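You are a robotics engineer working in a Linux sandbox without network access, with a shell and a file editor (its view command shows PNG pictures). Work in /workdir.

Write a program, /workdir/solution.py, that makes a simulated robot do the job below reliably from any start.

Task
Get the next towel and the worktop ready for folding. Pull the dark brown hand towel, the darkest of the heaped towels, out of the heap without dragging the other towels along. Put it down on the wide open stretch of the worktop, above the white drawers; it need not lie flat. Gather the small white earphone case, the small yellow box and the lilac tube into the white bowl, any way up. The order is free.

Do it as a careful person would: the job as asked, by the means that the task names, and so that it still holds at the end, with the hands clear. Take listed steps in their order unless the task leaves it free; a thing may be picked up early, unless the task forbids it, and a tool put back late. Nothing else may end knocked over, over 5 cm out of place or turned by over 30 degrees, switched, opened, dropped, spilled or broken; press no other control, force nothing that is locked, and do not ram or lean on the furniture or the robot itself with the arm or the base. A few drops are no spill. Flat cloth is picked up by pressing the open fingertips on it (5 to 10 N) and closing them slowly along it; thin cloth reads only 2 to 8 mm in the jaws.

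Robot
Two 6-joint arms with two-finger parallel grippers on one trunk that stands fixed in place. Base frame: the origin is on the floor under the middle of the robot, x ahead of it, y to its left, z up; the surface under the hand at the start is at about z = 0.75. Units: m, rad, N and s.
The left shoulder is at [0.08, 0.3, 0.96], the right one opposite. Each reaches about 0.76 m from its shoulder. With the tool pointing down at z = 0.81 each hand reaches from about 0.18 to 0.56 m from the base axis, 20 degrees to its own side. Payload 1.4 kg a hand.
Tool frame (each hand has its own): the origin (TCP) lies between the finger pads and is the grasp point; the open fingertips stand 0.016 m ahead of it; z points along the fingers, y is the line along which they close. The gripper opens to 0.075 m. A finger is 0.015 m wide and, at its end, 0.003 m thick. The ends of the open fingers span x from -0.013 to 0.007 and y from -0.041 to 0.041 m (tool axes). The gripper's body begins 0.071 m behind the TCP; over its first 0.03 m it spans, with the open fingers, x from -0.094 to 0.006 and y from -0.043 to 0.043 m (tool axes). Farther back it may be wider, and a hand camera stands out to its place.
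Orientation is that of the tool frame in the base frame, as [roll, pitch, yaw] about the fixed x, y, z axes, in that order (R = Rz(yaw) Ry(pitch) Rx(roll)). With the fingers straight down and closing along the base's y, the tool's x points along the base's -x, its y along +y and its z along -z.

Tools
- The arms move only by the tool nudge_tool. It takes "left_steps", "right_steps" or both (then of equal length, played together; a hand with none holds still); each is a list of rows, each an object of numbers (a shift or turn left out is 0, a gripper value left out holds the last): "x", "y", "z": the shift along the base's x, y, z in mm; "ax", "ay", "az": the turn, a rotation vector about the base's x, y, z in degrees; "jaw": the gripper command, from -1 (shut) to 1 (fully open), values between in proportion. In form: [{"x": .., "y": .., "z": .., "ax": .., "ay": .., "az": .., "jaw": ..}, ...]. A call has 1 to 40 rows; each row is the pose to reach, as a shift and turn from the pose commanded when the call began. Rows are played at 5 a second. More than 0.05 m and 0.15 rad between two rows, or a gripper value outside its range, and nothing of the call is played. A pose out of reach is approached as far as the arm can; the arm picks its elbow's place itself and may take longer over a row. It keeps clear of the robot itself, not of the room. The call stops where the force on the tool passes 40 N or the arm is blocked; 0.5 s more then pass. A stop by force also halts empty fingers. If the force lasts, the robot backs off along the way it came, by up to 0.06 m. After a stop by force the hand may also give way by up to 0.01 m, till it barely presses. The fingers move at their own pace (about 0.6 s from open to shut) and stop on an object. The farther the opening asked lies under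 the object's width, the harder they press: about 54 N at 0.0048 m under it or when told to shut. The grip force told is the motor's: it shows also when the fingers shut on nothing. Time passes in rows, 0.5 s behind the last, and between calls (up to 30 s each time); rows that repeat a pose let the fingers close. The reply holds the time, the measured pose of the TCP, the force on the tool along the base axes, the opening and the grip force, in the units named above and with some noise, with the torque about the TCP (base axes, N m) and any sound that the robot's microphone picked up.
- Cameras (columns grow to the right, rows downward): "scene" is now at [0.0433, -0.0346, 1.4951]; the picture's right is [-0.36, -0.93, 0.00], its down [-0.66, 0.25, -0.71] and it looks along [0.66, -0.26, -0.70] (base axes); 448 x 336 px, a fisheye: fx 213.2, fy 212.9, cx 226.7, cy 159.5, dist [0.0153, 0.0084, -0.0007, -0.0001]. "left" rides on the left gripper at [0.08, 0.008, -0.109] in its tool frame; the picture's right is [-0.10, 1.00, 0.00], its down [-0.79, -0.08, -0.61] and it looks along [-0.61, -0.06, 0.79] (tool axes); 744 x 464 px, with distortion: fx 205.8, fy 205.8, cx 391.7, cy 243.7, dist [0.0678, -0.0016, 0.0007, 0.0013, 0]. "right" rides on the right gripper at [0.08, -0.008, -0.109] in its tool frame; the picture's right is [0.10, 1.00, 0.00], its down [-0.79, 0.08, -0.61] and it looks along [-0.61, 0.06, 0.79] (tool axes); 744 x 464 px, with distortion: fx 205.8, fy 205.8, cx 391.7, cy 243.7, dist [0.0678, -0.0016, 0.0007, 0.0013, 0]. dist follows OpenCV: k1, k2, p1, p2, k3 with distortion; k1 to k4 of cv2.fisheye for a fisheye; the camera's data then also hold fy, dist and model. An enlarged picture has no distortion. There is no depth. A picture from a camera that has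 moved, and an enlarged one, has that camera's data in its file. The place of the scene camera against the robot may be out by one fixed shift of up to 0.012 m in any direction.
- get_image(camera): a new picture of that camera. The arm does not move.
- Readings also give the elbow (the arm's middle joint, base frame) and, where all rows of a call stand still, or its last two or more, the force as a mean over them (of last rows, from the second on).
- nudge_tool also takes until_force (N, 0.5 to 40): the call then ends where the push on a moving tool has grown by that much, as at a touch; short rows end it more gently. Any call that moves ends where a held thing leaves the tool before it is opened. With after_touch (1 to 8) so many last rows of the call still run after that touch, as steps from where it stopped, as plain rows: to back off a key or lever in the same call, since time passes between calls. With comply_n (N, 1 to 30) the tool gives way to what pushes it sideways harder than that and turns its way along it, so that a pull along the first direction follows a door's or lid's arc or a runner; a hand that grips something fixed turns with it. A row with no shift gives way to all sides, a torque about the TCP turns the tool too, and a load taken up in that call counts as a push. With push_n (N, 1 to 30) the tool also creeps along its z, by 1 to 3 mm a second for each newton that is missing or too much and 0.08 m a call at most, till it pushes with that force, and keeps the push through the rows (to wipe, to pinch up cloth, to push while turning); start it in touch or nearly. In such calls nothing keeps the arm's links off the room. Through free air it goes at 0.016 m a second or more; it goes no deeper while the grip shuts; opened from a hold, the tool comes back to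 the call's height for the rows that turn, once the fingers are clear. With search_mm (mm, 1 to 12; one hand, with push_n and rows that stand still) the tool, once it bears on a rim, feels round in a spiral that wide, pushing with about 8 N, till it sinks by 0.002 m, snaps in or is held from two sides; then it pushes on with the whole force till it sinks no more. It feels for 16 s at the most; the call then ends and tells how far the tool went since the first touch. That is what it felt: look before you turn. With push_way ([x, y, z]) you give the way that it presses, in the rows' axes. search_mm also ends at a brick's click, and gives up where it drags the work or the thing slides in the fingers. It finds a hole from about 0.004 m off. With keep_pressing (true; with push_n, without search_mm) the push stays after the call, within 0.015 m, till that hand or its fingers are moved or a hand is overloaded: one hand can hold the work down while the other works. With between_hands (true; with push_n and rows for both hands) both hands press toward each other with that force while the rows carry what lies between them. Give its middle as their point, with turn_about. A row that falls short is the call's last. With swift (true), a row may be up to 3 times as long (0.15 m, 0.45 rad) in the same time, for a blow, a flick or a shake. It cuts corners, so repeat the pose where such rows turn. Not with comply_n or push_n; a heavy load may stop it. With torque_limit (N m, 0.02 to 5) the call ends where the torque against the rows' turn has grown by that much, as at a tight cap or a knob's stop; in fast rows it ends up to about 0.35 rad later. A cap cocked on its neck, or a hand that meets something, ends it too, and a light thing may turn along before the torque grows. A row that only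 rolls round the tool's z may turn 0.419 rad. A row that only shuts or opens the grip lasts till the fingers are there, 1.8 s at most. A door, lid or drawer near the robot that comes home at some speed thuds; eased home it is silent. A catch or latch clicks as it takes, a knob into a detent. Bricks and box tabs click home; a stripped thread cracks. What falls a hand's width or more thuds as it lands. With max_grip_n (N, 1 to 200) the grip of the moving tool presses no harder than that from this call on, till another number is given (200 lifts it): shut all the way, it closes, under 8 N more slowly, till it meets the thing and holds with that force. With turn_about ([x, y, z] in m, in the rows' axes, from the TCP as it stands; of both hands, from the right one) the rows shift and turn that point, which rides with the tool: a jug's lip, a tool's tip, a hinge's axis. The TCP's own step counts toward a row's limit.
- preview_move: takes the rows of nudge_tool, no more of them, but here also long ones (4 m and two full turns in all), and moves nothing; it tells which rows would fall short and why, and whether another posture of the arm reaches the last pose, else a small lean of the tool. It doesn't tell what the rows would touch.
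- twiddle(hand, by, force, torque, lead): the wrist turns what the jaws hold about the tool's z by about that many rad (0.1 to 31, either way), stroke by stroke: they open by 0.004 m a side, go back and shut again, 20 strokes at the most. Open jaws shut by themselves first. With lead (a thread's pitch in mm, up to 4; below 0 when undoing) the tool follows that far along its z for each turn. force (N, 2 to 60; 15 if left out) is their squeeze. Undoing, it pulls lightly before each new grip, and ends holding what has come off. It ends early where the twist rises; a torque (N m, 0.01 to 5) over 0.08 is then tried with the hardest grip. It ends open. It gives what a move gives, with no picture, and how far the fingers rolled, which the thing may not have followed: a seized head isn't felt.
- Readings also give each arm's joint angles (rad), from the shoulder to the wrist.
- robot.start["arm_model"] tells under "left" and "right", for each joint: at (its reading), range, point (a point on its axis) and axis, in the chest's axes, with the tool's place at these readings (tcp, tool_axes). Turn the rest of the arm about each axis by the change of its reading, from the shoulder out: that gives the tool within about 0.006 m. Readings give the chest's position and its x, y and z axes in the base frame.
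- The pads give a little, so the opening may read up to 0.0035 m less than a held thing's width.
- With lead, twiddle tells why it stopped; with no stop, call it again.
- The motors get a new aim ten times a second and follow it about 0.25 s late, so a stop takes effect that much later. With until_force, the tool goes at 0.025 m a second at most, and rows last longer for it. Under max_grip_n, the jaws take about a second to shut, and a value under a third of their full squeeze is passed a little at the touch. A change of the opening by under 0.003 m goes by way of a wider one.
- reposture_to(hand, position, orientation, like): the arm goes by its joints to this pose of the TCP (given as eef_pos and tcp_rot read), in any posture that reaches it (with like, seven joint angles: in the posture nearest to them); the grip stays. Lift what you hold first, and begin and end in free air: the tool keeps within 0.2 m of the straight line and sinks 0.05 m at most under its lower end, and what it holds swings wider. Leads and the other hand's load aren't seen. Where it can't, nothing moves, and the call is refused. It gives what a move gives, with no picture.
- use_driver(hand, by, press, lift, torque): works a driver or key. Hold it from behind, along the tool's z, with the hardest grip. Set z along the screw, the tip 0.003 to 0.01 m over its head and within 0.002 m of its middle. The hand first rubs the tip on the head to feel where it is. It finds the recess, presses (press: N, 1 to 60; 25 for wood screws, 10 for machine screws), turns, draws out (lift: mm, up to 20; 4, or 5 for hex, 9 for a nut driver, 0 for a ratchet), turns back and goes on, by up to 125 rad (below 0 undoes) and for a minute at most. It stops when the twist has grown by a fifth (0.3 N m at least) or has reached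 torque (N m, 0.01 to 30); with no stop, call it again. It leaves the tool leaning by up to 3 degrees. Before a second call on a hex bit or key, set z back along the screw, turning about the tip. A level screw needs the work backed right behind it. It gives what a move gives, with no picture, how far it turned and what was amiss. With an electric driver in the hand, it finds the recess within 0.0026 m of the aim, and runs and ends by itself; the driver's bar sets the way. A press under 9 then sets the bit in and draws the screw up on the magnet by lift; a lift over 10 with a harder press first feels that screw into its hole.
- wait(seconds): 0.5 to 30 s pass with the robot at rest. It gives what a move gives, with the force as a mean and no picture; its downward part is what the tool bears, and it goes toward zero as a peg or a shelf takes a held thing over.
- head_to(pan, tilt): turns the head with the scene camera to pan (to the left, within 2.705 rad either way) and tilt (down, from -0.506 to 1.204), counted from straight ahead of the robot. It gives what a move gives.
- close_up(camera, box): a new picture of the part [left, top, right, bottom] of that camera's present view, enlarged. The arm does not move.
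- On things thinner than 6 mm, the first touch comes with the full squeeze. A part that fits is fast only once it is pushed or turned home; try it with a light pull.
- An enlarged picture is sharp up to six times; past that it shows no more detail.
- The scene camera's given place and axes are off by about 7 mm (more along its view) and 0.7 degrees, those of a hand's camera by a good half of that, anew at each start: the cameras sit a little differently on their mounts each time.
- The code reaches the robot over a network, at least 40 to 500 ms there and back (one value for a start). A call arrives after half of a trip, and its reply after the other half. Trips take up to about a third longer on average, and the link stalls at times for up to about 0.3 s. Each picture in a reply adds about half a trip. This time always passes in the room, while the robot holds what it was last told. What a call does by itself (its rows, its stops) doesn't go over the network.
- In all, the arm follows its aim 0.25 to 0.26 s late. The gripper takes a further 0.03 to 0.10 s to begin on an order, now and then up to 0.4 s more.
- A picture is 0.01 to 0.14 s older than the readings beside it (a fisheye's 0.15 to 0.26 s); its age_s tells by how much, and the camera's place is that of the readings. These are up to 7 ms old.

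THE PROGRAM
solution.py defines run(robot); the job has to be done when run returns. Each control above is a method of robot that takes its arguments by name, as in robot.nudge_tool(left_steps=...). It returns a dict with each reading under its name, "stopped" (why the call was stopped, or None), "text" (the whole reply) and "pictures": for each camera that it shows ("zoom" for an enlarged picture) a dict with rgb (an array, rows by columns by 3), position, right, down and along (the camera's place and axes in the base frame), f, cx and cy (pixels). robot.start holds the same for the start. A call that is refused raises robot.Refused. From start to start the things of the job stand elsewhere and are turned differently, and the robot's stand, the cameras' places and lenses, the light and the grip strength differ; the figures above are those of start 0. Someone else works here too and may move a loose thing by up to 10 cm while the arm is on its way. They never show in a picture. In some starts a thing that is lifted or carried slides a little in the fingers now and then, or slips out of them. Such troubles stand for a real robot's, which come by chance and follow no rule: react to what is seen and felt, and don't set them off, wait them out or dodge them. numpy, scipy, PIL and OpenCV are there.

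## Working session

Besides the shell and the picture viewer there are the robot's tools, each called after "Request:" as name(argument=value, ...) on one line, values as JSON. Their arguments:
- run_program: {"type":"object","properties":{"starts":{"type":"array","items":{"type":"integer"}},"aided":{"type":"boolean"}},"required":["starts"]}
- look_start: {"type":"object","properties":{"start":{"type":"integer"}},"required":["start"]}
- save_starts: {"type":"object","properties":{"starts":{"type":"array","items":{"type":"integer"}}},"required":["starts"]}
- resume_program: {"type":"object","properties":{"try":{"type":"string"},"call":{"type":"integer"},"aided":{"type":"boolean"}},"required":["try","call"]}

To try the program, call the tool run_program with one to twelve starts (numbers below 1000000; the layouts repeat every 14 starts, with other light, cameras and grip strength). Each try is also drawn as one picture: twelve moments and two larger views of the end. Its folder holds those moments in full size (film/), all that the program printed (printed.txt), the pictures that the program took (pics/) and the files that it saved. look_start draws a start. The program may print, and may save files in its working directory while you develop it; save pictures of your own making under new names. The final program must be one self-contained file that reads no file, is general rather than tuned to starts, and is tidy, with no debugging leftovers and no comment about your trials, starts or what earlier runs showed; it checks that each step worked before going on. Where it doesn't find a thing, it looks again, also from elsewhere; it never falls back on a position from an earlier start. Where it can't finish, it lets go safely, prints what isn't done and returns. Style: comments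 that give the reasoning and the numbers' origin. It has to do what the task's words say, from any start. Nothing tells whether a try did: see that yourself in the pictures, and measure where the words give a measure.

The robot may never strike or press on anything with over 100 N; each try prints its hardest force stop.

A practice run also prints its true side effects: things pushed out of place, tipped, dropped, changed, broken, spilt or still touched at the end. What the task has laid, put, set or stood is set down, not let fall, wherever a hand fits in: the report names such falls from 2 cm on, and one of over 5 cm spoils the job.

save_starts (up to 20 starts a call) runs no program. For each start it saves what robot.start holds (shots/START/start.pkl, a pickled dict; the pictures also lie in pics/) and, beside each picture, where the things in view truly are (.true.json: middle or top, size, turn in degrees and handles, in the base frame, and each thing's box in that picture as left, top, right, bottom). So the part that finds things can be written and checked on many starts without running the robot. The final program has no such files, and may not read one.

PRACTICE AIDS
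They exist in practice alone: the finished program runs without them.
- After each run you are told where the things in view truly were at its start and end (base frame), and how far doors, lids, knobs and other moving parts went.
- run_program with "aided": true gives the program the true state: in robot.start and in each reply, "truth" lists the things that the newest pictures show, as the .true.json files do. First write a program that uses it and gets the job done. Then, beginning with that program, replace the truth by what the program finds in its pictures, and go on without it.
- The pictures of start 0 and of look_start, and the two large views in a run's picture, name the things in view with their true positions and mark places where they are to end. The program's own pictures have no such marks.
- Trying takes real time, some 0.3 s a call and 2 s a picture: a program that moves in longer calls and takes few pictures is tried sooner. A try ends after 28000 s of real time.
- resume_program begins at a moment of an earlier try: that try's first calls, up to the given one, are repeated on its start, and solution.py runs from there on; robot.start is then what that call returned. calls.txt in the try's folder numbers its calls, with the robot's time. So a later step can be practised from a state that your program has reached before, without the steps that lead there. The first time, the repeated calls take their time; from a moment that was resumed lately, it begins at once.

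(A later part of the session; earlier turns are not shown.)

```bash
cd /workdir && ls && wc -l src/*.py && cat build.sh && cat src/10_head.py src/30_arm.py
```

```text
__pycache__
build.sh
dev
pics
runs
shots
solution.py
src
start0
view
   82 src/10_head.py
  355 src/20_see.py
  151 src/30_arm.py
  144 src/40_plan.py
  373 src/50_job.py
   55 src/90_debug.py
 1160 total
#!/bin/bash
# usage: build.sh final | debug [NO_TOWEL=1] [NO_THINGS=1]
cd /workdir
cat src/10_head.py src/20_see.py src/30_arm.py src/40_plan.py src/50_job.py > solution.py
if [ "$1" != final ]; then cat src/90_debug.py >> solution.py; echo "NO_TOWEL=NO_THINGS=0" >> solution.py; for a in "${@:2}"; do echo "$a" >> solution.py; done; fi
python3 -m py_compile solution.py && wc -l solution.py
"""Clear the worktop into the white bowl, then lay the dark brown towel on it.

The small things go first, because they lie where the towel is to go.  The head
camera finds everything roughly; the hand camera then aims the fingers, since
the hand truly sits up to 6 degrees off its readings.  Units: m, rad, N.
"""
from collections import namedtuple
from itertools import product

import cv2
import numpy as np
from scipy import ndimage
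from scipy.spatial.transform import Rotation

TABLE = 0.75                                  # height of the worktop (given)
UP = np.array([0.0, 0.0, 1.0])

# Length, width and height as the things lie.  "corner" rounds the outline; by "margin"
# the length and width look smaller in pictures (rounded edges, the tube's white cap).
Kind = namedtuple("Kind", "name length width height corner margin")
CASE = Kind("white earphone case", 0.052, 0.031, 0.027, 0.007, (0.002, 0.003))
BOX = Kind("yellow box", 0.060, 0.028, 0.026, 0.001, (0, 0))
TUBE = Kind("lilac tube", 0.075, 0.021, 0.016, 0.004, (0.009, 0))
KINDS = (CASE, BOX, TUBE)                     # the thin tube last: it can lie on the others

# The bowl: radius of the rim and of the flat floor, their heights over the worktop.
RIM_RADIUS, RIM_HEIGHT = 0.085, 0.061
FLOOR_RADIUS, FLOOR_HEIGHT = 0.036, 0.007

# Something seen: its middle (x, y), the heading of its length, the quality of the match.
Seen = namedtuple("Seen", "xy yaw score")
Bowl = namedtuple("Bowl", "xy foot score")     # foot: the height at which it seems to stand


class Trouble(Exception):
    """A step could not be done; the message says why."""


def rot(axes, angles):
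    """Rotation matrices for turns about the named axes, each carried by the one before."""
    angles = np.stack(np.broadcast_arrays(*angles), -1).astype(float)
    flat = Rotation.from_euler(axes, angles.reshape(-1, len(axes))).as_matrix()
    return flat.reshape(angles.shape[:-1] + (3, 3))


def turn_between(first, second):
    """The rotation vector, in base axes, that takes one orientation to another."""
    return Rotation.from_matrix(second @ first.T).as_rotvec()


def turned(points, yaw):
    """Points of the plane turned about the origin."""
    return points @ np.array([direction(yaw), direction(yaw + np.pi / 2)])


def direction(angle):
    return np.stack([np.cos(angle), np.sin(angle)], -1)


def heading(vector):
    return np.arctan2(vector[..., 1], vector[..., 0])


def half_turn(angle):
    """An angle between two lines (not arrows), within 90 degrees either way."""
    return (angle + np.pi / 2) % np.pi - np.pi / 2


def at(xy, z):
    """Points of the plane raised to a height."""
    xy = np.asarray(xy, float)
    return np.concatenate([xy, np.broadcast_to(z, xy.shape[:-1])[..., None]], -1)


def length(vector):
    return np.linalg.norm(vector, axis=-1)


def best_of(candidates):
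    return max(candidates, key=lambda seen: seen.score, default=None)


# ------------------------------------------------------------------ the arms

# Link lengths and joint ranges are those of robot.start["arm_model"].
SHOULDER = {"left": np.array([0.06, 0.3, 0.96]), "right": np.array([0.06, -0.3, 0.96])}
HIP, UPPER_ARM, WRIST = 0.02, 0.264, 0.074
FOREARM, FOREARM_BEND = np.hypot(0.245, 0.06), np.arctan2(0.06, 0.245)
TCP_OFFSET = np.array([0.044, 0.0, 0.1663])   # from the wrist's middle, in tool axes
TOOL_AXES = np.array([[0.0, 0, 1], [0, 1, 0], [-1, 0, 0]])
# The elbow is kept 0.2 rad short of straight, where the arm sags and wanders.
LOWEST = np.array([-2.58, -1.535, FOREARM_BEND + 0.2, -1.535, -1.535, -2.059])
HIGHEST = np.array([2.58, 2.059, 3.054, 1.535, 1.535, 2.059])
FULL_OPENING = 0.075

Pose = namedtuple("Pose", "xyz axes")


def aimed(yaw, pitch=0.0, roll=0.0):
    """Tool axes with the fingers down and closing across the heading `yaw`.

    pitch swings the fingertips toward that heading, roll to its left.
    """
    return rot("ZYX", (yaw, -pitch, roll)) @ np.diag([-1.0, 1.0, -1.0])


def forward(side, joints):
    """The tool's pose at these joint angles."""
    swing, lift, elbow, pitch, yaw, roll = np.moveaxis(joints, -1, 0)
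    fore = lift + elbow - FOREARM_BEND
    slope = lift + elbow + pitch - np.pi / 2
    out = HIP + UPPER_ARM * np.sin(lift) + FOREARM * np.sin(fore) + WRIST * np.cos(slope)
    high = UPPER_ARM * np.cos(lift) + FOREARM * np.cos(fore) - WRIST * np.sin(slope)
    axes = rot("Z", (swing,)) @ rot("YZX", (slope, yaw, roll)) @ TOOL_AXES
    return Pose(SHOULDER[side] + at(direction(swing) * out[..., None], high) + axes @ TCP_OFFSET, axes)


def inverse(side, xyz, axes):
    """The joint angles for tool poses, elbow up, and their least distance from a joint's limit."""
    wrist = xyz - axes @ TCP_OFFSET - SHOULDER[side]
    swing = heading(wrist)
    local = rot("Z", (-swing,)) @ axes @ TOOL_AXES.T
    slope = np.arctan2(-local[..., 2, 0], local[..., 0, 0])
    yaw = np.arcsin(np.clip(local[..., 1, 0], -1, 1))
    roll = np.arctan2(-local[..., 1, 2], local[..., 1, 1])
    out = length(wrist[..., :2]) - HIP - WRIST * np.cos(slope)
    high = wrist[..., 2] + WRIST * np.sin(slope)
    bend = np.arccos(np.clip((out ** 2 + high ** 2 - UPPER_ARM ** 2 - FOREARM ** 2)
                             / (2 * UPPER_ARM * FOREARM), -1, 1))
    lift = np.arctan2(out, high) - np.arctan2(FOREARM * np.sin(bend), UPPER_ARM + FOREARM * np.cos(bend))
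    elbow = bend + FOREARM_BEND
    joints = np.stack([swing, lift, elbow, slope - lift - elbow + np.pi / 2, yaw, roll], -1)
    return joints, np.minimum(joints - LOWEST, HIGHEST - joints).min(-1)


def from_shoulder(side, xy):
    """Distance and heading of a place from an arm's first axis."""
    way = xy - SHOULDER[side][:2]
    return length(way), heading(way)


def reach_out(side, distance, yaw, z, least=0.0):
    """The pose at that distance, heading and height with the least pitch the arm allows."""
    xyz = at(SHOULDER[side][:2] + distance * direction(yaw), z)
    choices = aimed(yaw, np.arange(least, 2.0, 0.05))
    able = inverse(side, xyz, choices)[1] > 0.1
    return Pose(xyz, choices[able.argmax()]) if able.any() else None


class Arm:
    """One arm.  Rows count from the robot's last command, so that is kept here as `aim`."""

    def __init__(self, robot, side):
        self.robot, self.side, self.readings = robot, side, robot.start
        self.aim = self.pose()
        self.parked = False

    def pose(self):
        return Pose(np.array(self.readings[self.side + "_eef_pos"]),
                    Rotation.from_euler("xyz", self.readings[self.side + "_tcp_rot"]).as_matrix())

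    def opening(self):
        return self.readings[self.side + "_width"]

    def look(self):
        return self.robot.get_image(camera=self.side)["pictures"][self.side]

    def nudge(self, rows, **options):
        self.readings = self.robot.nudge_tool(**{self.side + "_steps": rows}, **options)

    def set_jaws(self, *openings, **options):
        self.nudge([{"jaw": 2 * opening / FULL_OPENING - 1} for opening in openings], **options)

    def play(self, poses):
        """Run through poses, 20 to a call, so that no row turns over 180 degrees from the first."""
        self.parked = False
        for first in range(0, len(poses), 20):
            part = poses[first:first + 20]
            steps = [np.r_[1000 * (xyz - self.aim.xyz), np.degrees(turn_between(self.aim.axes, axes))]
                     for xyz, axes in part]
            self.nudge([dict(zip(("x", "y", "z", "ax", "ay", "az"), step.tolist())) for step in steps])
            self.aim = part[-1]
            # The soft joints give 25 mm at 10 N; more than 45 mm means that a row fell short.
            if self.readings["stopped"] or length(self.pose().xyz - self.aim.xyz) > 0.045:
                self.aim, why = self.pose(), self.readings["stopped"]
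                self.readings = self.robot.wait(seconds=1)      # emptied jaws run shut
                raise Trouble(why or f"the {self.side} arm fell short")

    def line(self, *goals, step=0.03):
        """Move straight from goal to goal."""
        poses, last = [], self.aim
        for goal in goals:
            shift, turn = goal.xyz - last.xyz, turn_between(last.axes, goal.axes)
            count = int(max(length(shift) / step, length(turn) / 0.12)) + 1
            poses += [Pose(last.xyz + share * shift, Rotation.from_rotvec(share * turn).as_matrix() @ last.axes)
                      for share in np.arange(1, count + 1) / count]
            last = goal
        self.play(poses)

    def swing(self, *goals, step=0.04):
        """Move from goal to goal joint by joint, which stays in reach, and never dip between."""
        poses, last = [], self.aim
        for goal in goals:
            xyz, axes = forward(self.side, np.linspace(*(inverse(self.side, *end)[0] for end in (last, goal)), 400))
            xyz[:, 2] = np.maximum(xyz[:, 2], min(last.xyz[2], goal.xyz[2]))
            turns = Rotation.from_matrix(axes[1:] @ axes[:-1].transpose(0, 2, 1)).magnitude()
            effort = np.cumsum(np.maximum(length(np.diff(xyz, axis=0)) / step, turns / 0.12)) + 1e-9
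            count = int(effort[-1]) + 1
            marks = np.searchsorted(effort, effort[-1] * np.arange(1, count) / count) + 1
            poses += [Pose(xyz[mark], axes[mark]) for mark in marks] + [goal]
            last = goal
        self.play(poses)

    def trim(self):
        """In free air: take a sag of over 5 mm into the aim, so that the next move makes up for it."""
        if length(self.pose().xyz - self.aim.xyz) > 0.005:
            self.aim = Pose(self.pose().xyz, self.aim.axes)

    def rise(self):
        """Go straight up, if need be, till the fingers are 60 mm over the bowl's rim."""
        if self.aim.xyz[2] < 0.87:
            inward = -0.02 * direction(from_shoulder(self.side, self.aim.xyz[:2])[1])
            self.line(Pose(at(self.aim.xyz[:2] + inward, 0.89), self.aim.axes))

    def park(self):
        """Hold the hand high at the robot's side, out of the head camera's view of the worktop."""
        if not self.parked:
            self.rise()
            distance, yaw = (0.3, -1.65) if self.side == "right" else (0.23, 0.7)
            self.swing(reach_out(self.side, distance, yaw, 1.02))
            self.parked = True
```

```bash
cd /workdir && cat src/50_job.py
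```

```text
# ------------------------------------------------------------------ the job

FRONT, FRONT_RADIUS = np.array([0.35, 0.0]), 0.5      # all that either hand can reach ahead
THING_VIEWS = ((-0.1, 0.95), (0.55, 0.95), (-0.75, 0.95))            # pan and tilt of the head
TOWEL_VIEWS = ((-0.75, 0.85), (-0.1, 0.85), (-1.3, 0.85), (0.55, 0.85))
ZOOM = [117, 50, 337, 270]    # the middle of the head picture, 60 degrees wide and twice as sharp


class Job:
    def __init__(self, robot):
        self.robot = robot
        self.arms = {side: Arm(robot, side) for side in ("right", "left")}
        self.bowl = None
        self.lying = {}           # kind: Seen, for what lies on the worktop
        self.last_seen = {}       # kind: the place where it was last seen or held
        self.stowed = {}          # kind: Block, for what is in the bowl, from the bowl's middle
        self.failures = []        # (kind, side) of each attempt that failed
        self.towel_done = False

    def park(self, but=None):
        for arm in self.arms.values():
            if arm is not but:
                arm.park()

    def head_picture(self, view, box=ZOOM):
        self.robot.head_to(pan=view[0], tilt=view[1])
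        if box is None:
            return self.robot.get_image(camera="scene")["pictures"]["scene"]
        return self.robot.close_up(camera="scene", box=box)["pictures"]["zoom"]

    # -------------------------------------------------------------- the small things

    def survey(self):
        """Find the bowl and what lies beside it, turning the head while something is missing."""
        self.park()
        self.lying, bowl, pics = {}, None, []
        for view in THING_VIEWS:
            pics.append(self.head_picture(view))
            bowl = bowl or find_bowl(pics[-1], FRONT, FRONT_RADIUS)
            while bowl and pics:
                pic = pics.pop()
                self.bowl = bowl
                for kind in KINDS:
                    seen = None if kind in self.lying else find_thing(pic, kind, FRONT, FRONT_RADIUS, bowl)
                    if seen:
                        self.stowed.pop(kind, None)
                        self.lying[kind], self.last_seen[kind] = seen, seen.xy
            if bowl and len(self.lying) + len(self.stowed) == len(KINDS):
                return
        if not bowl:
            raise Trouble("the bowl is not to be seen")

    def search(self, kind):
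        """Look with a hand camera where the head cannot: in and behind the bowl, under the chest."""
        places = [(self.last_seen[kind], 0.13)] if kind in self.last_seen else []
        places += [(self.bowl.xy, 0.22)] + [(np.array([0.25, y]), 0.22) for y in (-0.3, 0.0, 0.3)]
        for place, radius in places:
            arm = min(self.arms.values(), key=lambda arm: from_shoulder(arm.side, place)[0])
            # From 0.3 m ahead of the robot the camera sees under the edge of the chest.
            distance, yaw = from_shoulder(arm.side, np.maximum(place, (0.3, -1)))
            self.park(but=arm)
            arm.set_jaws(FULL_OPENING)
            arm.swing(reach_out(arm.side, min(distance, 0.58), yaw, 0.93))
            pic = arm.look()
            if seen := find_thing(pic, kind, place, radius, self.bowl):
                self.lying[kind] = seen
                return
            if length(place - self.bowl.xy) < 0.1:
                if seen := find_thing(pic, kind, self.bowl.xy, 0.07, self.bowl, inside=True):
                    self.stowed[kind] = Block(kind, seen.xy - self.bowl.xy, seen.yaw, FLOOR_HEIGHT + kind.height)
                    return
        raise Trouble(f"the {kind.name} is not to be seen")

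    def grasp_for(self, arm, kind, present=None):
        blocks = [Block(other, seen.xy, seen.yaw, other.height)
                  for other, seen in self.lying.items() if other is not kind]
        return plan_grasp(arm.side, kind, self.lying[kind], self.bowl, blocks, present)

    def choose_arm(self, kind):
        """The hand with the easier grasp; one that has failed or would first have to come counts less."""
        options = [(grasp.cost + 0.1 * arm.parked + 0.3 * self.failures.count((kind, side)), side)
                   for side, arm in self.arms.items() if (grasp := self.grasp_for(arm, kind))]
        if not options:
            raise Trouble(f"no hand can take the {kind.name} to the bowl")
        return self.arms[min(options)[1]]

    def straddle(self, arm, kind):
        """Come down with the open fingers on both sides of a thing, looking at each stage.

        Each look corrects the aim.  A correction larger than the camera's own error at that
        height means that the thing has been moved, and the hand starts again from above.
        """
        heights, errors = (HOVER, 0.055, 0.0), (0.03, 0.013)
        stage, present, opening = 0, None, None
        for _ in range(10):
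            grasp = self.grasp_for(arm, kind, present)
            if grasp is None:
                raise Trouble(f"the {kind.name} lies out of the {arm.side} hand's reach")
            if stage == 2 and length(turn_between(present, grasp.pose.axes)) > 0.3:
                stage = 1
            if stage == 0:
                arm.rise()
            if grasp.opening != opening:
                opening = grasp.opening
                arm.set_jaws(opening)
            if stage == 0:
                arm.swing(raised(grasp.pose, HOVER))
            else:
                arm.line(*(raised(grasp.pose, height) for height in heights[1:stage + 1]), step=0.015)
            present, pic = grasp.pose.axes, arm.look()
            before = self.lying[kind]
            seen = (find_thing(pic, kind, before.xy, 0.13, self.bowl) if stage == 0 else
                    find_thing(pic, kind, before.xy, 0.04))
            if seen:
                self.lying[kind], self.last_seen[kind] = seen, seen.xy
            elif stage == 0:
                raise Trouble(f"the {kind.name} is not under the hand")
            if stage == 2:
                # The fingers may hide the thing here; then the grip itself will tell.
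                along, across = turned(self.lying[kind].xy - arm.pose().xyz[:2], -grasp.yaw)
                if abs(along) < grasp.shape.length / 4 and abs(across) < (opening - grasp.shape.width) / 2 + 0.003:
                    return grasp, along
                stage = 0
                continue
            arm.trim()
            if stage == 0:
                self.update_neighbours(pic, kind)
            shift = length(seen.xy - before.xy) if seen else np.inf
            stage = stage + 1 if shift < errors[stage] else stage if shift < 0.03 else 0
        raise Trouble(f"the {kind.name} does not lie still")

    def update_neighbours(self, pic, kind):
        """The hand camera also tells best where the things next to the fingers lie."""
        for other, before in self.lying.items():
            if other is not kind and length(before.xy - self.lying[kind].xy) < 0.12:
                self.lying[other] = find_thing(pic, other, before.xy, 0.04, self.bowl) or before

    @staticmethod
    def holds(arm, shape):
        """The pads give by 3.5 mm, and a thing that lies on its side is up to 5 mm narrower."""
        return shape.height - 0.006 < arm.opening() < shape.width + 0.008

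    def check_hold(self, arm, shape):
        if not self.holds(arm, shape):
            raise Trouble("it is not in the fingers")

    def hover_over_bowl(self, arm, shape, held):
        """Bring a held thing over the bowl until a look from there agrees with the plan."""
        bowl, present, settled = self.bowl._replace(foot=TABLE), None, False
        for attempt in range(6):
            blocks = [block._replace(xy=bowl.xy + block.xy) for block in self.stowed.values()]
            release = plan_release(arm.side, shape, held, bowl, blocks, present)
            if release is None:
                raise Trouble(f"the bowl is out of the {arm.side} hand's reach")
            if settled:
                return release
            arm.swing(release.hover, step=0.03)
            self.check_hold(arm, shape)
            arm.trim()
            present = release.pose.axes
            seen = find_bowl(arm.look(), bowl.xy, 0.12, pivot=arm.pose().xyz)
            if seen:
                settled = length(seen.xy - bowl.xy) < 0.03
                # The fitted height is uncertain by as much as it is large, so half is taken.
                bowl = seen._replace(foot=TABLE + np.clip((seen.foot - TABLE) / 2, -0.003, 0.01))
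            else:
                # Without the hand camera, two agreeing looks by the head must do.
                seen = find_bowl(self.head_picture(THING_VIEWS[0]), FRONT, FRONT_RADIUS)
                settled = bool(seen and attempt and length(seen.xy - bowl.xy) < 0.015)
                bowl = seen._replace(foot=TABLE) if seen else bowl
            if length(bowl.xy - self.bowl.xy) > 0.035:
                self.bowl = bowl
        raise Trouble("the bowl is not to be seen under the hand")

    def stow(self, arm, kind):
        """Take one thing from the worktop and set it down in the bowl."""
        self.park(but=arm)
        grasp, along = self.straddle(arm, kind)
        # 20 N holds these light things well and dents neither the card box nor the tube.
        arm.set_jaws(0, 0, 0, max_grip_n=20)
        try:
            self.check_hold(arm, grasp.shape)
            xyz, axes = arm.pose()
            foot = at(xyz[:2] + turned(underside(grasp.shape) + (along, 0), grasp.yaw), TABLE)
            del self.lying[kind]
            arm.line(Pose(at(arm.aim.xyz[:2], BOWL_HOVER - 0.015), arm.aim.axes), step=0.02)
            self.check_hold(arm, grasp.shape)
            release = self.hover_over_bowl(arm, grasp.shape, (foot - xyz) @ axes)
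            arm.line(release.hover, raised(release.pose, 0.02), step=0.02)
            arm.line(release.pose, step=0.007)
            self.check_hold(arm, grasp.shape)
        except Trouble:
            self.put_back(arm, grasp)
            raise
        finally:
            self.last_seen[kind] = arm.pose().xyz[:2]
        arm.set_jaws(min(arm.opening() + 0.01, FULL_OPENING))
        self.stowed[kind] = release.block
        arm.line(release.hover, step=0.02)

    def put_back(self, arm, grasp):
        """Let go safely: what is still in the fingers goes back to where it lay."""
        if self.holds(arm, grasp.shape) and length(arm.aim.xyz - grasp.pose.xyz) > 0.03:
            arm.rise()
            arm.swing(raised(grasp.pose, HOVER), step=0.03)
            arm.line(grasp.pose, step=0.015)
        if arm.opening() > 0.005:
            arm.set_jaws(min(arm.opening() + 0.02, FULL_OPENING))

    def gather(self):
        """Put all the small things into the bowl; after any mishap, look at everything anew."""
        while True:
            self.survey()
            todo = [kind for kind in KINDS if kind not in self.stowed
                    and sum(failed is kind for failed, _ in self.failures) < 5]
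            if not todo:
                return
            for kind in todo:
                arm = None
                try:
                    if kind not in self.lying:
                        self.search(kind)
                    if kind in self.lying:
                        arm = self.choose_arm(kind)
                        self.stow(arm, kind)
                except Trouble as trouble:
                    print(f"{kind.name}: {trouble}")
                    self.failures.append((kind, arm and arm.side))
                    break

    # -------------------------------------------------------------- the towel

    def find_towel(self):
        """The best place to pinch the brown towel; the head turns on till it sees a good one."""
        self.park()
        found = []
        for view in TOWEL_VIEWS:
            pic = self.head_picture(view)
            hem = find_hem(pic, 0.55 * direction(view[0]), 0.4)
            if hem and min(from_shoulder(side, hem.xy)[0] for side in SHOULDER) < 0.68:
                found.append(hem)
                if hem.score > 3:       # all brown, straight, near a corner and clear of the others
                    break
        if not found:
            raise Trouble("the brown towel is not to be seen")
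        return best_of(found)

    def choose_spot(self, side):
        """The middle of the open stretch, or the nearest roomy place to it that the hand reaches."""
        plan, room = open_worktop(self.head_picture((-0.3, 0.9), box=None), np.array([0.5, 0.0]), 0.9)
        room = np.minimum(room, np.maximum(length(plan.xy - self.bowl.xy) - RIM_RADIUS, 0)) if self.bowl else room
        room *= (length(plan.xy) < 0.8) & (plan.xy[..., 0] > 0.2)
        middle = plan.xy[room > 0.7 * room.max()].mean(0)
        room *= from_shoulder(side, plan.xy)[0] < 0.62
        if room.max() < 0.12:
            raise Trouble("no open stretch of worktop is within reach")
        # The heaped towel is about 0.25 m across; 0.22 m all round leaves it a good margin.
        roomy = plan.xy[room >= min(0.22, 0.9 * room.max())]
        return roomy[length(roomy - middle).argmin()]

    def pinch_pose(self, side, hem):
        """Fingers across the towel's edge, the outer one 15 mm lower: that is the folds' thickness."""
        _, outward = from_shoulder(side, hem.xy)
        yaw = outward + half_turn(hem.yaw - outward)
        roll = 0.2 * np.sign(np.cos(yaw - hem.yaw))
        # Commanded 20 mm under where the tips land, the soft arm presses with about 9 N.
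        xyz = at(hem.xy, TABLE + 0.006)
        turns = np.array([np.sin(outward), -np.cos(outward), 0]) * np.arange(0.2, 1.0, 0.05)[:, None]
        axes = Rotation.from_rotvec(turns).as_matrix() @ aimed(yaw, 0, roll)
        able = np.minimum(inverse(side, xyz, axes)[1], inverse(side, xyz + 0.16 * UP, axes)[1]) > 0.05
        if not able.any():
            raise Trouble("the brown towel is out of reach")
        return Pose(xyz, axes[able.argmax()])

    def pinch(self, arm, hem):
        """Aim by the hand camera, press the open fingertips on the towel and close them slowly."""
        arm.set_jaws(FULL_OPENING, max_grip_n=200)
        for height, error in ((0.16, 0.05), (0.09, 0.02)):
            for _ in range(3):
                arm.swing(raised(self.pinch_pose(arm.side, hem), height))
                arm.trim()
                before, hem = hem, find_hem(arm.look(), hem.xy, error + 0.03)
                if hem is None:
                    raise Trouble("the brown towel is not under the hand")
                if length(hem.xy - before.xy) < error:
                    break
        pose = self.pinch_pose(arm.side, hem)
        arm.line(raised(pose, 0.07), raised(pose, 0.045), pose, step=0.015)
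        arm.set_jaws(*np.linspace(0.85 * FULL_OPENING, 0, 6))
        self.check_towel(arm)

    @staticmethod
    def check_towel(arm):
        """One fold reads 5 mm in the jaws, all of them 15 mm, empty jaws nothing."""
        if arm.opening() < 0.0015:
            raise Trouble("the towel is not in the fingers")

    def draw_out_and_lay(self, arm, spot):
        """Lift the towel straight up, carry it hanging and let it fold onto the spot.

        Pulled sideways it would take the towels that lie on it along; lifted, it lets
        them slide off.  It hangs by up to 0.55 m.
        """
        distance, yaw = from_shoulder(arm.side, arm.aim.xyz[:2])
        way = [raised(arm.aim, 0.1)] + [self.hang(arm, distance, yaw, height) for height in (0.2, 0.3, 0.42, 0.56)]
        arm.swing(*way, step=0.025)
        self.check_towel(arm)
        # The lower end lands 8 cm beyond the spot and the hand ends as far short of it,
        # so that the towel sinks away from the fingers and not onto them.
        reach, yaw = from_shoulder(arm.side, spot)
        arm.swing(self.hang(arm, min(distance, reach), yaw, 0.56), step=0.03)
        self.check_towel(arm)
        arm.swing(*(self.hang(arm, reach + beyond, yaw, height) for beyond, height in
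                    ((0.08, 0.36), (0.04, 0.24), (-0.02, 0.13), (-0.08, 0.04))), step=0.03)

    @staticmethod
    def hang(arm, distance, yaw, height):
        """A pose that high over the worktop and as nearly that far out as the arm reaches."""
        poses = (reach_out(arm.side, out, yaw, TABLE + height, 0.25) for out in np.arange(distance, 0.1, -0.01))
        return next(pose for pose in poses if pose)

    def towel_lies_at(self, spot):
        """Whether the brown towel lies round the spot, with no other towel at or on it."""
        self.park()
        plan = Plan(self.head_picture((heading(spot), 0.85)), spot, 0.45, TABLE + 0.012, 0.003)
        dark, brown, others = towel_masks(plan)
        patches, _ = ndimage.label(plan.without_specks(dark, 0.006))
        near = patches[brown & (length(plan.xy - spot) < 0.2) & (patches > 0)]
        if not near.size:
            return False
        patch = patches == np.bincount(near).argmax()
        # Folded small it covers 0.02 square metres; the heap is many times larger, and blue.
        return (patch.sum() * plan.cell ** 2 > 0.008 and others[patch].mean() < 0.2
                and length(plan.xy[patch].mean(0) - spot) < 0.16)

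    def move_towel(self):
        spot = None
        for _ in range(4):
            try:
                hem = self.find_towel()
                arm = min(self.arms.values(), key=lambda arm: from_shoulder(arm.side, hem.xy)[0])
                spot = self.choose_spot(arm.side) if spot is None else spot
                try:
                    self.pinch(arm, hem)
                    self.draw_out_and_lay(arm, spot)
                finally:
                    self.let_go_of_towel(arm)
            except Trouble as trouble:
                print(f"brown towel: {trouble}")
            self.towel_done = spot is not None and self.towel_lies_at(spot)
            if self.towel_done:
                return

    def let_go_of_towel(self, arm):
        """Open the hand, but low over the worktop if the towel still hangs from it."""
        distance, yaw = from_shoulder(arm.side, arm.aim.xyz[:2])
        if 0.0015 < arm.opening() < 0.04 and arm.aim.xyz[2] > TABLE + 0.06:
            arm.swing(self.hang(arm, distance, yaw, 0.05), step=0.03)
        arm.set_jaws(0.05)
        if arm.aim.xyz[2] < TABLE + 0.2:
            arm.swing(self.hang(arm, distance - 0.06, yaw, 0.2), step=0.03)


def run(robot):
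    job = Job(robot)
    for step in (job.gather, job.move_towel, job.park):
        try:
            step()
        except (Trouble, robot.Refused) as trouble:
            print(f"Given up: {trouble}")
    undone = [f"the {kind.name} is not in the bowl" for kind in KINDS if kind not in job.stowed]
    undone += ["the brown towel is not on the open worktop"] * (not job.towel_done)
    print("Not done: " + "; ".join(undone) if undone else "Done.")
```

```bash
cd /workdir && cat src/20_see.py
```

```text
# ------------------------------------------------------------------ pictures

def project(pic, points):
    """Pixel (column, row) of base-frame points; NaN where the lens cannot see them."""
    rays = np.asarray(points, float) - pic["position"]
    x, y, z = (rays @ np.asarray(pic[axis]) for axis in ("right", "down", "along"))
    if pic.get("model") == "fisheye":
        off_axis = np.hypot(x, y) + 1e-12
        angle = np.arctan2(off_axis, z)
        bent = angle * (1 + sum(k * angle ** (2 * i + 2) for i, k in enumerate(pic["dist"])))
        u, v = x * bent / off_axis, y * bent / off_axis
    else:
        # Past 68 degrees off the axis the distortion polynomial no longer holds.
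        z = np.where(np.hypot(x, y) < 2.5 * z, z, np.nan)
        u, v = x / z, y / z
        if "dist" in pic:
            k1, k2, p1, p2, k3 = pic["dist"]
            r2 = u * u + v * v
            gain = 1 + r2 * (k1 + r2 * (k2 + r2 * k3))
            u, v = (u * gain + 2 * p1 * u * v + p2 * (r2 + 2 * u * u),
                    v * gain + 2 * p2 * u * v + p1 * (r2 + 2 * v * v))
    return np.stack([pic["cx"] + pic["f"] * u, pic["cy"] + pic.get("fy", pic["f"]) * v], -1)


class Plan:
    """A picture laid onto a level plane: a square map, rows along x, columns along y.

    light, red and blue are logarithms relative to the worktop's own colour (red
    and blue against green), which takes out exposure and colour cast.
    """

    def __init__(self, pic, centre, half, z, cell):
        self.eye, self.z, self.cell = np.asarray(pic["position"]), z, cell
        steps = np.arange(-round(half / cell), round(half / cell) + 1) * cell
        self.xy = np.stack(np.meshgrid(steps, steps, indexing="ij"), -1) + centre
        pixels = np.nan_to_num(project(pic, at(self.xy, z)) - 0.5, nan=-9).astype(np.float32)
        rows, columns = pic["rgb"].shape[:2]
        self.seen = np.all((pixels >= 1) & (pixels <= (columns - 2, rows - 2)), -1)
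        calm = cv2.GaussianBlur(pic["rgb"].astype(np.float32), (0, 0), 0.6)
        logs = np.log(2 + cv2.remap(calm, pixels[..., 0], pixels[..., 1], cv2.INTER_LINEAR))
        self.light = logs.mean(-1)
        self.red, self.blue = logs[..., 0] - logs[..., 1], logs[..., 2] - logs[..., 1]
        # The worktop is the commonest of the bright surfaces in any map made here.
        if self.seen.any():
            bright = self.seen & (self.light > np.percentile(self.light[self.seen], 90) - 0.5)
            for layer in (self.light, self.red, self.blue):
                layer -= np.median(layer[bright])

    def sample(self, layer, xy):
        """A layer's values at base-frame places."""
        cells = np.moveaxis((xy - self.xy[0, 0]) / self.cell, -1, 0)
        return ndimage.map_coordinates(np.asarray(layer, np.float32), cells, order=1)

    def cast(self, points):
        """Where points in space show in this map."""
        rays = points - self.eye
        return self.eye[:2] + rays[..., :2] * (self.z - self.eye[2]) / rays[..., 2:]

    def smooth(self, layer, metres):
        return cv2.GaussianBlur(layer.astype(np.float32), (0, 0), metres / self.cell)

    def disc(self, metres):
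        size = 2 * max(1, round(metres / self.cell)) + 1
        return cv2.getStructuringElement(cv2.MORPH_ELLIPSE, (size, size))

    def grow(self, mask, metres):
        return cv2.dilate(mask.astype(np.uint8), self.disc(metres)) > 0

    def without_specks(self, mask, metres):
        return self.grow(~self.grow(~mask, metres), metres)

    def distance_to(self, mask):
        return cv2.distanceTransform((~mask).astype(np.uint8), cv2.DIST_L2, 5) * self.cell

    def dark(self):
        """Fingers, towels and gaps: under half as bright as the worktop."""
        return self.smooth(self.light, 0.0015) < -0.75

    def yellow(self):
        """0 to 1.  The box has blue -0.95 and red 0.16; the wooden floor blue -0.2."""
        return np.clip((-self.smooth(self.blue, 0.001) - 0.3) / 0.3, 0, 1) * (self.light > -1.3)

    def lilac(self):
        """0 to 1.  The tube has red 0.10, blue 0.20 and light -0.2; the towels are darker."""
        tint = self.smooth(self.red + self.blue, 0.0015)
        bluish = self.smooth(self.blue, 0.0015) > 0.03
        return np.clip((tint - 0.08) / 0.14, 0, 1) * bluish * (self.light > -0.9)

    def rise(self, layer, blur):
        """By how much a layer rises for each millimetre along x and along y."""
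        return np.stack(np.gradient(self.smooth(layer, blur), self.cell * 1000))

    def edges(self, layer, faint, ignore=False):
        """A layer's rise, levelled to about 1 where it beats `faint`.

        Levelling makes a faint edge all round count for more than a strong bit of one.
        """
        rise = self.rise(layer, 0.0012)
        rise /= np.sqrt((rise ** 2).sum(0) + faint ** 2)
        return rise * ~self.grow(~self.seen | ignore, 0.002)

    def facing(self, edges, slack):
        """For each of 16 headings: how strongly an edge within `slack` rises that way."""
        strength = np.hypot(*edges) + 1e-6
        layers = []
        for x, y in direction(np.arange(16) * np.pi / 8):
            # The fourth power of the cosine leaves half at 33 degrees off the heading.
            agree = np.clip((edges[0] * x + edges[1] * y) / strength, 0, 1)
            layer = (strength * agree ** 4).astype(np.float32)
            layers.append(cv2.dilate(layer, self.disc(slack)) if slack else layer)
        return np.array(layers)

    def peaks(self, score, allowed, count):
        """The places of the best few local maxima of a score."""
        score = np.where(allowed & self.seen, score, -1).astype(np.float32)
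        tops = np.argwhere((score == cv2.dilate(score, self.disc(0.02))) & (score > 0))
        return [self.xy[cell] for cell in sorted(map(tuple, tops), key=lambda c: -score[c])[:count]]


def match_outline(plan, layers, corners, count, strict=True):
    """For each cell, 0 to 1: how well edges that rise inward follow a convex outline there.

    A thing in full view has edges on every side: if strict, the weakest third counts for half.
    """
    ring = cv2.convexHull(corners.astype(np.float32), clockwise=False)[:, 0].astype(float)
    ring = np.vstack([ring, ring[:1]])
    way = np.r_[0, np.cumsum(length(np.diff(ring, axis=0)))]
    marks = np.linspace(0, way[-1], count, endpoint=False)
    points = np.stack([np.interp(marks, way, ring[:, i]) for i in (0, 1)], -1)
    inward = turned(np.roll(points, -1, 0) - np.roll(points, 1, 0), np.pi / 2)
    faces = np.round(heading(inward) / (np.pi / 8)).astype(int) % 16
    moved = [cv2.warpAffine(layers[face], np.array([[1, 0, -y], [0, 1, -x]]), layers.shape[1:])
             for face, (x, y) in zip(faces, points / plan.cell)]
    each = count // 6
    sixths = np.array([sum(moved[i:i + each]) / each for i in range(0, count, each)])
    weakest = (sixths + np.roll(sixths, 1, 0)).min(0) / 2
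    return (sixths.mean(0) + weakest) / 2 if strict else sixths.mean(0)


# ------------------------------------------------------------------ the small things

def outline_of(kind, extra=0.0):
    """The rounded rectangle that a thing shows from above, its length along x."""
    inner = (np.array([kind.length, kind.width]) - kind.margin + extra) / 2 - kind.corner
    return np.array([np.sign(direction(quarter + np.pi / 4)) * inner
                     + kind.corner * direction(quarter + part)
                     for quarter in np.arange(4) * np.pi / 2 for part in (0, np.pi / 4, np.pi / 2)])


def thing_edges(plan, kind):
    """Box and tube have their colour; the white case only the contact shadow round it."""
    if kind is not CASE:
        return plan.edges(plan.yellow() if kind is BOX else plan.lilac(), 0.06)
    coloured = plan.grow(plan.yellow() + plan.lilac() > 0.5, 0.002)
    # Grain and soft shadows rise by under 0.02 a mm, the case's edge by 0.03 to 0.15.
    return plan.edges(np.maximum(plan.light, -0.9), 0.025, coloured)


def socket_bonus(plan):
    """0 to 0.3 for small dark marks, like the 8 x 3 mm socket on top of the case.

    Under the hand's shadow a part of the case's outline fades, but the socket never does.
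    """
    light = plan.smooth(plan.light, 0.0008)
    closed = cv2.morphologyEx(light, cv2.MORPH_CLOSE, plan.disc(0.004))
    return 0.3 * np.clip(plan.smooth(closed - light, 0.001) / 0.25, 0, 1) * (closed > -0.5)


def clutter(plan, seen):
    """The fine detail in a ring 22 to 45 mm round the case, leaving out the fingers and things.

    It is under 0.011 on the worktop, and about 0.025 at the drawers' handles and edges.
    """
    detail = np.abs(plan.smooth(plan.light, 0.0008) - plan.smooth(plan.light, 0.003))
    known = plan.without_specks(plan.dark(), 0.003) | (plan.yellow() + plan.lilac() > 0.5)
    away = length(np.maximum(np.abs(turned(plan.xy - seen.xy, -seen.yaw)) - (0.02, 0.01), 0))
    ring = (away > 0.022) & (away < 0.045) & ~plan.grow(known | ~plan.seen, 0.008)
    return detail[ring].mean() if ring.any() else 0.03


def fit_thing(pic, kind, near, floor):
    """Fit the thing's solid outline, as this camera would see it, within 15 mm of a guess."""
    plan = Plan(pic, near, 0.07, floor + kind.height / 2, 0.001)
    edges = thing_edges(plan, kind)
    loose = plan.facing(edges, 0.002)
    sharp = (loose + plan.facing(edges, 0)) / 2
    # Rounded things show less of their height than a sharp box does.
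    heights = (floor + kind.corner / 2, floor + kind.height - kind.corner / 2)
    bonus = np.where(length(plan.xy - near) < 0.015, 0.0, -2.0)
    if kind is CASE:
        top = plan.cast(at(near, floor + kind.height)) - near
        bonus += plan.sample(socket_bonus(plan), plan.xy + top)

    def fit(yaw, layers):
        solid = np.vstack([at(turned(outline_of(kind), yaw) + near, z) for z in heights])
        score = match_outline(plan, layers, plan.cast(solid) - near, 36) + bonus
        best = np.unravel_index(score.argmax(), score.shape)
        return Seen(plan.xy[best], yaw, score[best])

    rough = best_of(fit(yaw, sharp) for yaw in np.radians(np.arange(0, 180, 12)))
    fine = best_of(fit(rough.yaw + turn, sharp) for turn in np.radians((-6, -3, 0, 3, 6)))
    doubt = 25 * max(0, clutter(plan, fine) - 0.01) if kind is CASE and floor == TABLE else 0
    return fine._replace(score=fit(fine.yaw, loose).score - doubt)


def find_thing(pic, kind, centre, radius, bowl=None, inside=False):
    """The best match for a small thing within a circle, or None.

    Given a bowl, only what shows beside its opening counts, or else only what shows inside.
    """
    floor = TABLE + FLOOR_HEIGHT * inside
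    plan = Plan(pic, centre, radius + 0.04, floor + kind.height / 2, 0.002)
    layers = plan.facing(thing_edges(plan, kind), 0.004)
    score = np.max([match_outline(plan, layers, turned(outline_of(kind, 0.003), yaw), 24)
                    for yaw in np.radians(np.arange(0, 180, 18))], axis=0)
    if kind is CASE:
        score += cv2.dilate(socket_bonus(plan), plan.disc(0.012))
    where = length(plan.xy - centre) <= radius
    if bowl:
        middle, rim = plan.cast(at([bowl.xy, bowl.xy + (RIM_RADIUS, 0)], TABLE + RIM_HEIGHT))
        where &= (length(plan.xy - middle) < length(rim - middle)) == inside
    guesses = plan.peaks(score, where, 8 if kind is CASE and radius > 0.15 else 3)
    fits = [fit_thing(pic, kind, guess, floor) for guess in guesses]
    # A thing in full view scores 0.8 to 1.2, one half hidden 0.6.  Marks on the worktop
    # stay under 0.55, but a wide search also meets handles and such, which reach 0.7.
    return best_of(fit for fit in fits if fit.score > (0.75 if radius > 0.15 else 0.58))


def find_bowl(pic, centre, radius, pivot=None):
    """The bowl within a circle, or None: a sharp edge on a ring of the rim's size.

    A hand camera is tilted against its reading, about the TCP (the pivot), and sags
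    unread on a stretched arm.  Both change the rim's outline and are fitted with it, so
    that the result tells where the bowl is for this hand.
    """
    plan = Plan(pic, centre, radius + 0.15, TABLE + RIM_HEIGHT, 0.002)
    # Only sharp edges count, whichever way they rise: the shading inside is soft.
    fine, coarse = (plan.rise(np.maximum(plan.light, -0.6), blur) for blur in (0.0012, 0.004))
    sharp = np.maximum(np.hypot(*fine) - np.hypot(*coarse), 0)
    edges = fine / (np.hypot(*fine) + 1e-6) * sharp / np.hypot(sharp, 0.005)
    edges *= ~plan.grow(~plan.seen | plan.dark() | (plan.yellow() > 0.5), 0.004)
    # Edges that rise inward, to the white rim, count for more than those that fall.
    stages = [plan.facing(edges, slack) for slack in (0.008, 0.006, 0.004, 0.002, 0)]
    stages = [np.maximum(layers, 0.7 * np.roll(layers, 8, 0)) for layers in stages]
    outward = direction(np.arange(64) * np.pi / 32)
    faces = (np.arange(64) + 34) // 4 % 16
    # How far off a guess may be: x, y, height, radius, and the tilt about x and y.
    doubt = np.array([0.015, 0.015, 0.003, 0.002, 0.01, 0.01] if pivot is None else
                     [0.015, 0.015, 0.008, 0.001, 0.08, 0.08])

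    def support(trials, layers):
        points = at(trials[:, None, :2] + trials[:, None, 3:4] * outward, trials[:, None, 2])
        about = trials[:, None, :3] if pivot is None else pivot
        points = about + (points - about) @ rot("XY", trials[:, 4:].T).transpose(0, 2, 1)
        cells = np.round((plan.cast(points) - plan.xy[0, 0]) / plan.cell).astype(int)
        rows, columns = np.moveaxis(np.clip(cells, 0, len(plan.xy) - 1), -1, 0)
        return layers[faces, rows, columns].mean(1)

    def refine(guess):
        """Cross-entropy search: draw fits at random, keep the best, narrow down."""
        chance = np.random.default_rng(0)
        first = mean = np.r_[guess, plan.z + 0.005 * (pivot is not None), RIM_RADIUS, 0, 0]
        spread = np.diag(doubt ** 2)
        for layers in stages:
            for _ in range(3):
                trials = chance.multivariate_normal(mean, spread + np.diag(doubt / 40) ** 2, 2000)
                strain = (((trials - first) / doubt)[:, 2:] ** 2).sum(1)
                kept = trials[np.argsort(0.01 * strain - support(trials, layers))[:60]]
                mean, spread = kept.mean(0), 1.5 * np.cov(kept.T)
        return Bowl(mean[:2], mean[2] - RIM_HEIGHT, support(mean[None], stages[3])[0])

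    rough = match_outline(plan, stages[0], RIM_RADIUS * outward, 36, strict=False)
    guesses = plan.peaks(rough, length(plan.xy - centre) <= radius, 3)
    fits = [refine(guess) for guess in guesses + [centre]]
    if pivot is not None:
        # The bowl is seldom moved, so a fit far from where it was must be the better by more.
        fits = [fit._replace(score=fit.score - 1.5 * max(0, length(fit.xy - centre) - 0.04))
                for fit in fits]
    # The rim scores 0.62 to 0.95; the worktop's marks and ill-fitting rings under 0.5.
    return best_of(fit for fit in fits if fit.score > 0.55)


# ------------------------------------------------------------------ the towel

def towel_masks(plan):
    """Where the map is dark, where the brown towel shows, and where the other towels do.

    Brown has red 0.06 and blue 0.02.  The slate and mauve towels have blue 0.12, the
    robot's dark parts no red or no blue, and the floor in the gaps blue -0.15.  The
    light's own tint varies by 0.04 over the room, so the worktop close by is the measure.
    """
    dark = plan.dark() & plan.seen
    bare = plan.seen & (plan.light > -0.3) & (np.hypot(plan.red, plan.blue) < 0.08)

    def mean_over(layer, mask, metres):
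        return plan.smooth(layer * mask, metres) / (plan.smooth(mask, metres) + 1e-3)

    red, blue = (mean_over(layer, dark, 0.007) - mean_over(layer, bare, 0.04)
                 for layer in (plan.red, plan.blue))
    brown = dark & (red > 0.02) & (blue > -0.045) & (blue < 0.07)
    others = plan.without_specks(dark & (blue > 0.08), 0.008)
    return dark, plan.without_specks(brown, 0.006), others


def find_hem(pic, centre, radius):
    """Where to pinch the brown towel, and the heading of its edge there, or None.

    The best place is on a straight edge that lies on bare worktop, so that the fingers
    gather all its folds and no other towel, and 55 mm from a free corner, so that
    lifting it peels the towel out from under the others instead of hauling them.
    """
    plan = Plan(pic, centre, radius + 0.1, TABLE + 0.012, 0.002)
    dark, brown, others = towel_masks(plan)
    room = plan.distance_to(others)
    bare = plan.seen & (plan.light > -0.6)
    patch = np.array(list(product(np.linspace(-0.03, 0.03, 7), np.linspace(0.006, 0.06, 7))))
    found = []
    solid = plan.without_specks(~plan.without_specks(~dark, 0.004), 0.004).astype(np.uint8)
    for ring in cv2.findContours(solid, cv2.RETR_EXTERNAL, cv2.CHAIN_APPROX_NONE)[0]:
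        ring = plan.xy[ring[:, 0, 1], ring[:, 0, 0]]             # dark lies to the left
        way = np.r_[0, np.cumsum(length(np.diff(ring, axis=0)))]
        if way[-1] < 0.25:
            continue
        edge = np.stack([np.interp(np.arange(0, way[-1], 0.005), way, xs) for xs in ring.T], -1)

        def ahead(values, metres):
            return np.roll(values, -round(metres / 0.005), 0)

        bend = heading(ahead(edge, 0.025) - edge) - heading(edge - ahead(edge, -0.025))
        bend = (bend + np.pi) % (2 * np.pi) - np.pi              # positive round a corner
        yaw = heading(ahead(edge, 0.03) - ahead(edge, -0.03))
        along, inward = direction(yaw), direction(yaw + np.pi / 2)
        covered = edge[:, None] + patch[:, :1] * along[:, None] + patch[:, 1:] * inward[:, None]
        brownness = plan.sample(brown, covered).mean(1)
        pinch = edge + 0.025 * inward
        score = (2 * brownness + np.minimum(plan.sample(room, pinch) / 0.055, 1)
                 - ndimage.maximum_filter1d(np.abs(bend), 7, mode="wrap")
                 + 0.5 * np.clip(np.maximum(ahead(bend, 0.055), ahead(bend, -0.055)), 0, 1.6))
        usable = ((brownness > 0.5) & (plan.sample(room, pinch + 0.035 * inward) > 0.005)
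                  & (plan.sample(bare, edge - 0.015 * inward) > 0.5)
                  & (length(pinch - centre) <= radius))
        found += [Seen(pinch[i], yaw[i], score[i]) for i in np.flatnonzero(usable)]
    return best_of(found)


def open_worktop(pic, centre, radius):
    """A coarse map, and for each cell how far the plain worktop reaches all round it."""
    plan = Plan(pic, centre, radius, TABLE, 0.005)
    light = plan.smooth(plan.light, 0.004)
    # The worktop's seams dip by under 0.05; the upstand at the wall and any thing by more.
    relief = np.abs(light - plan.smooth(light, 0.015)) > 0.06
    tinted = np.hypot(plan.smooth(plan.red, 0.008), plan.smooth(plan.blue, 0.008)) > 0.12
    return plan, plan.distance_to(~plan.seen | (light < -0.6) | relief | tinted)
```

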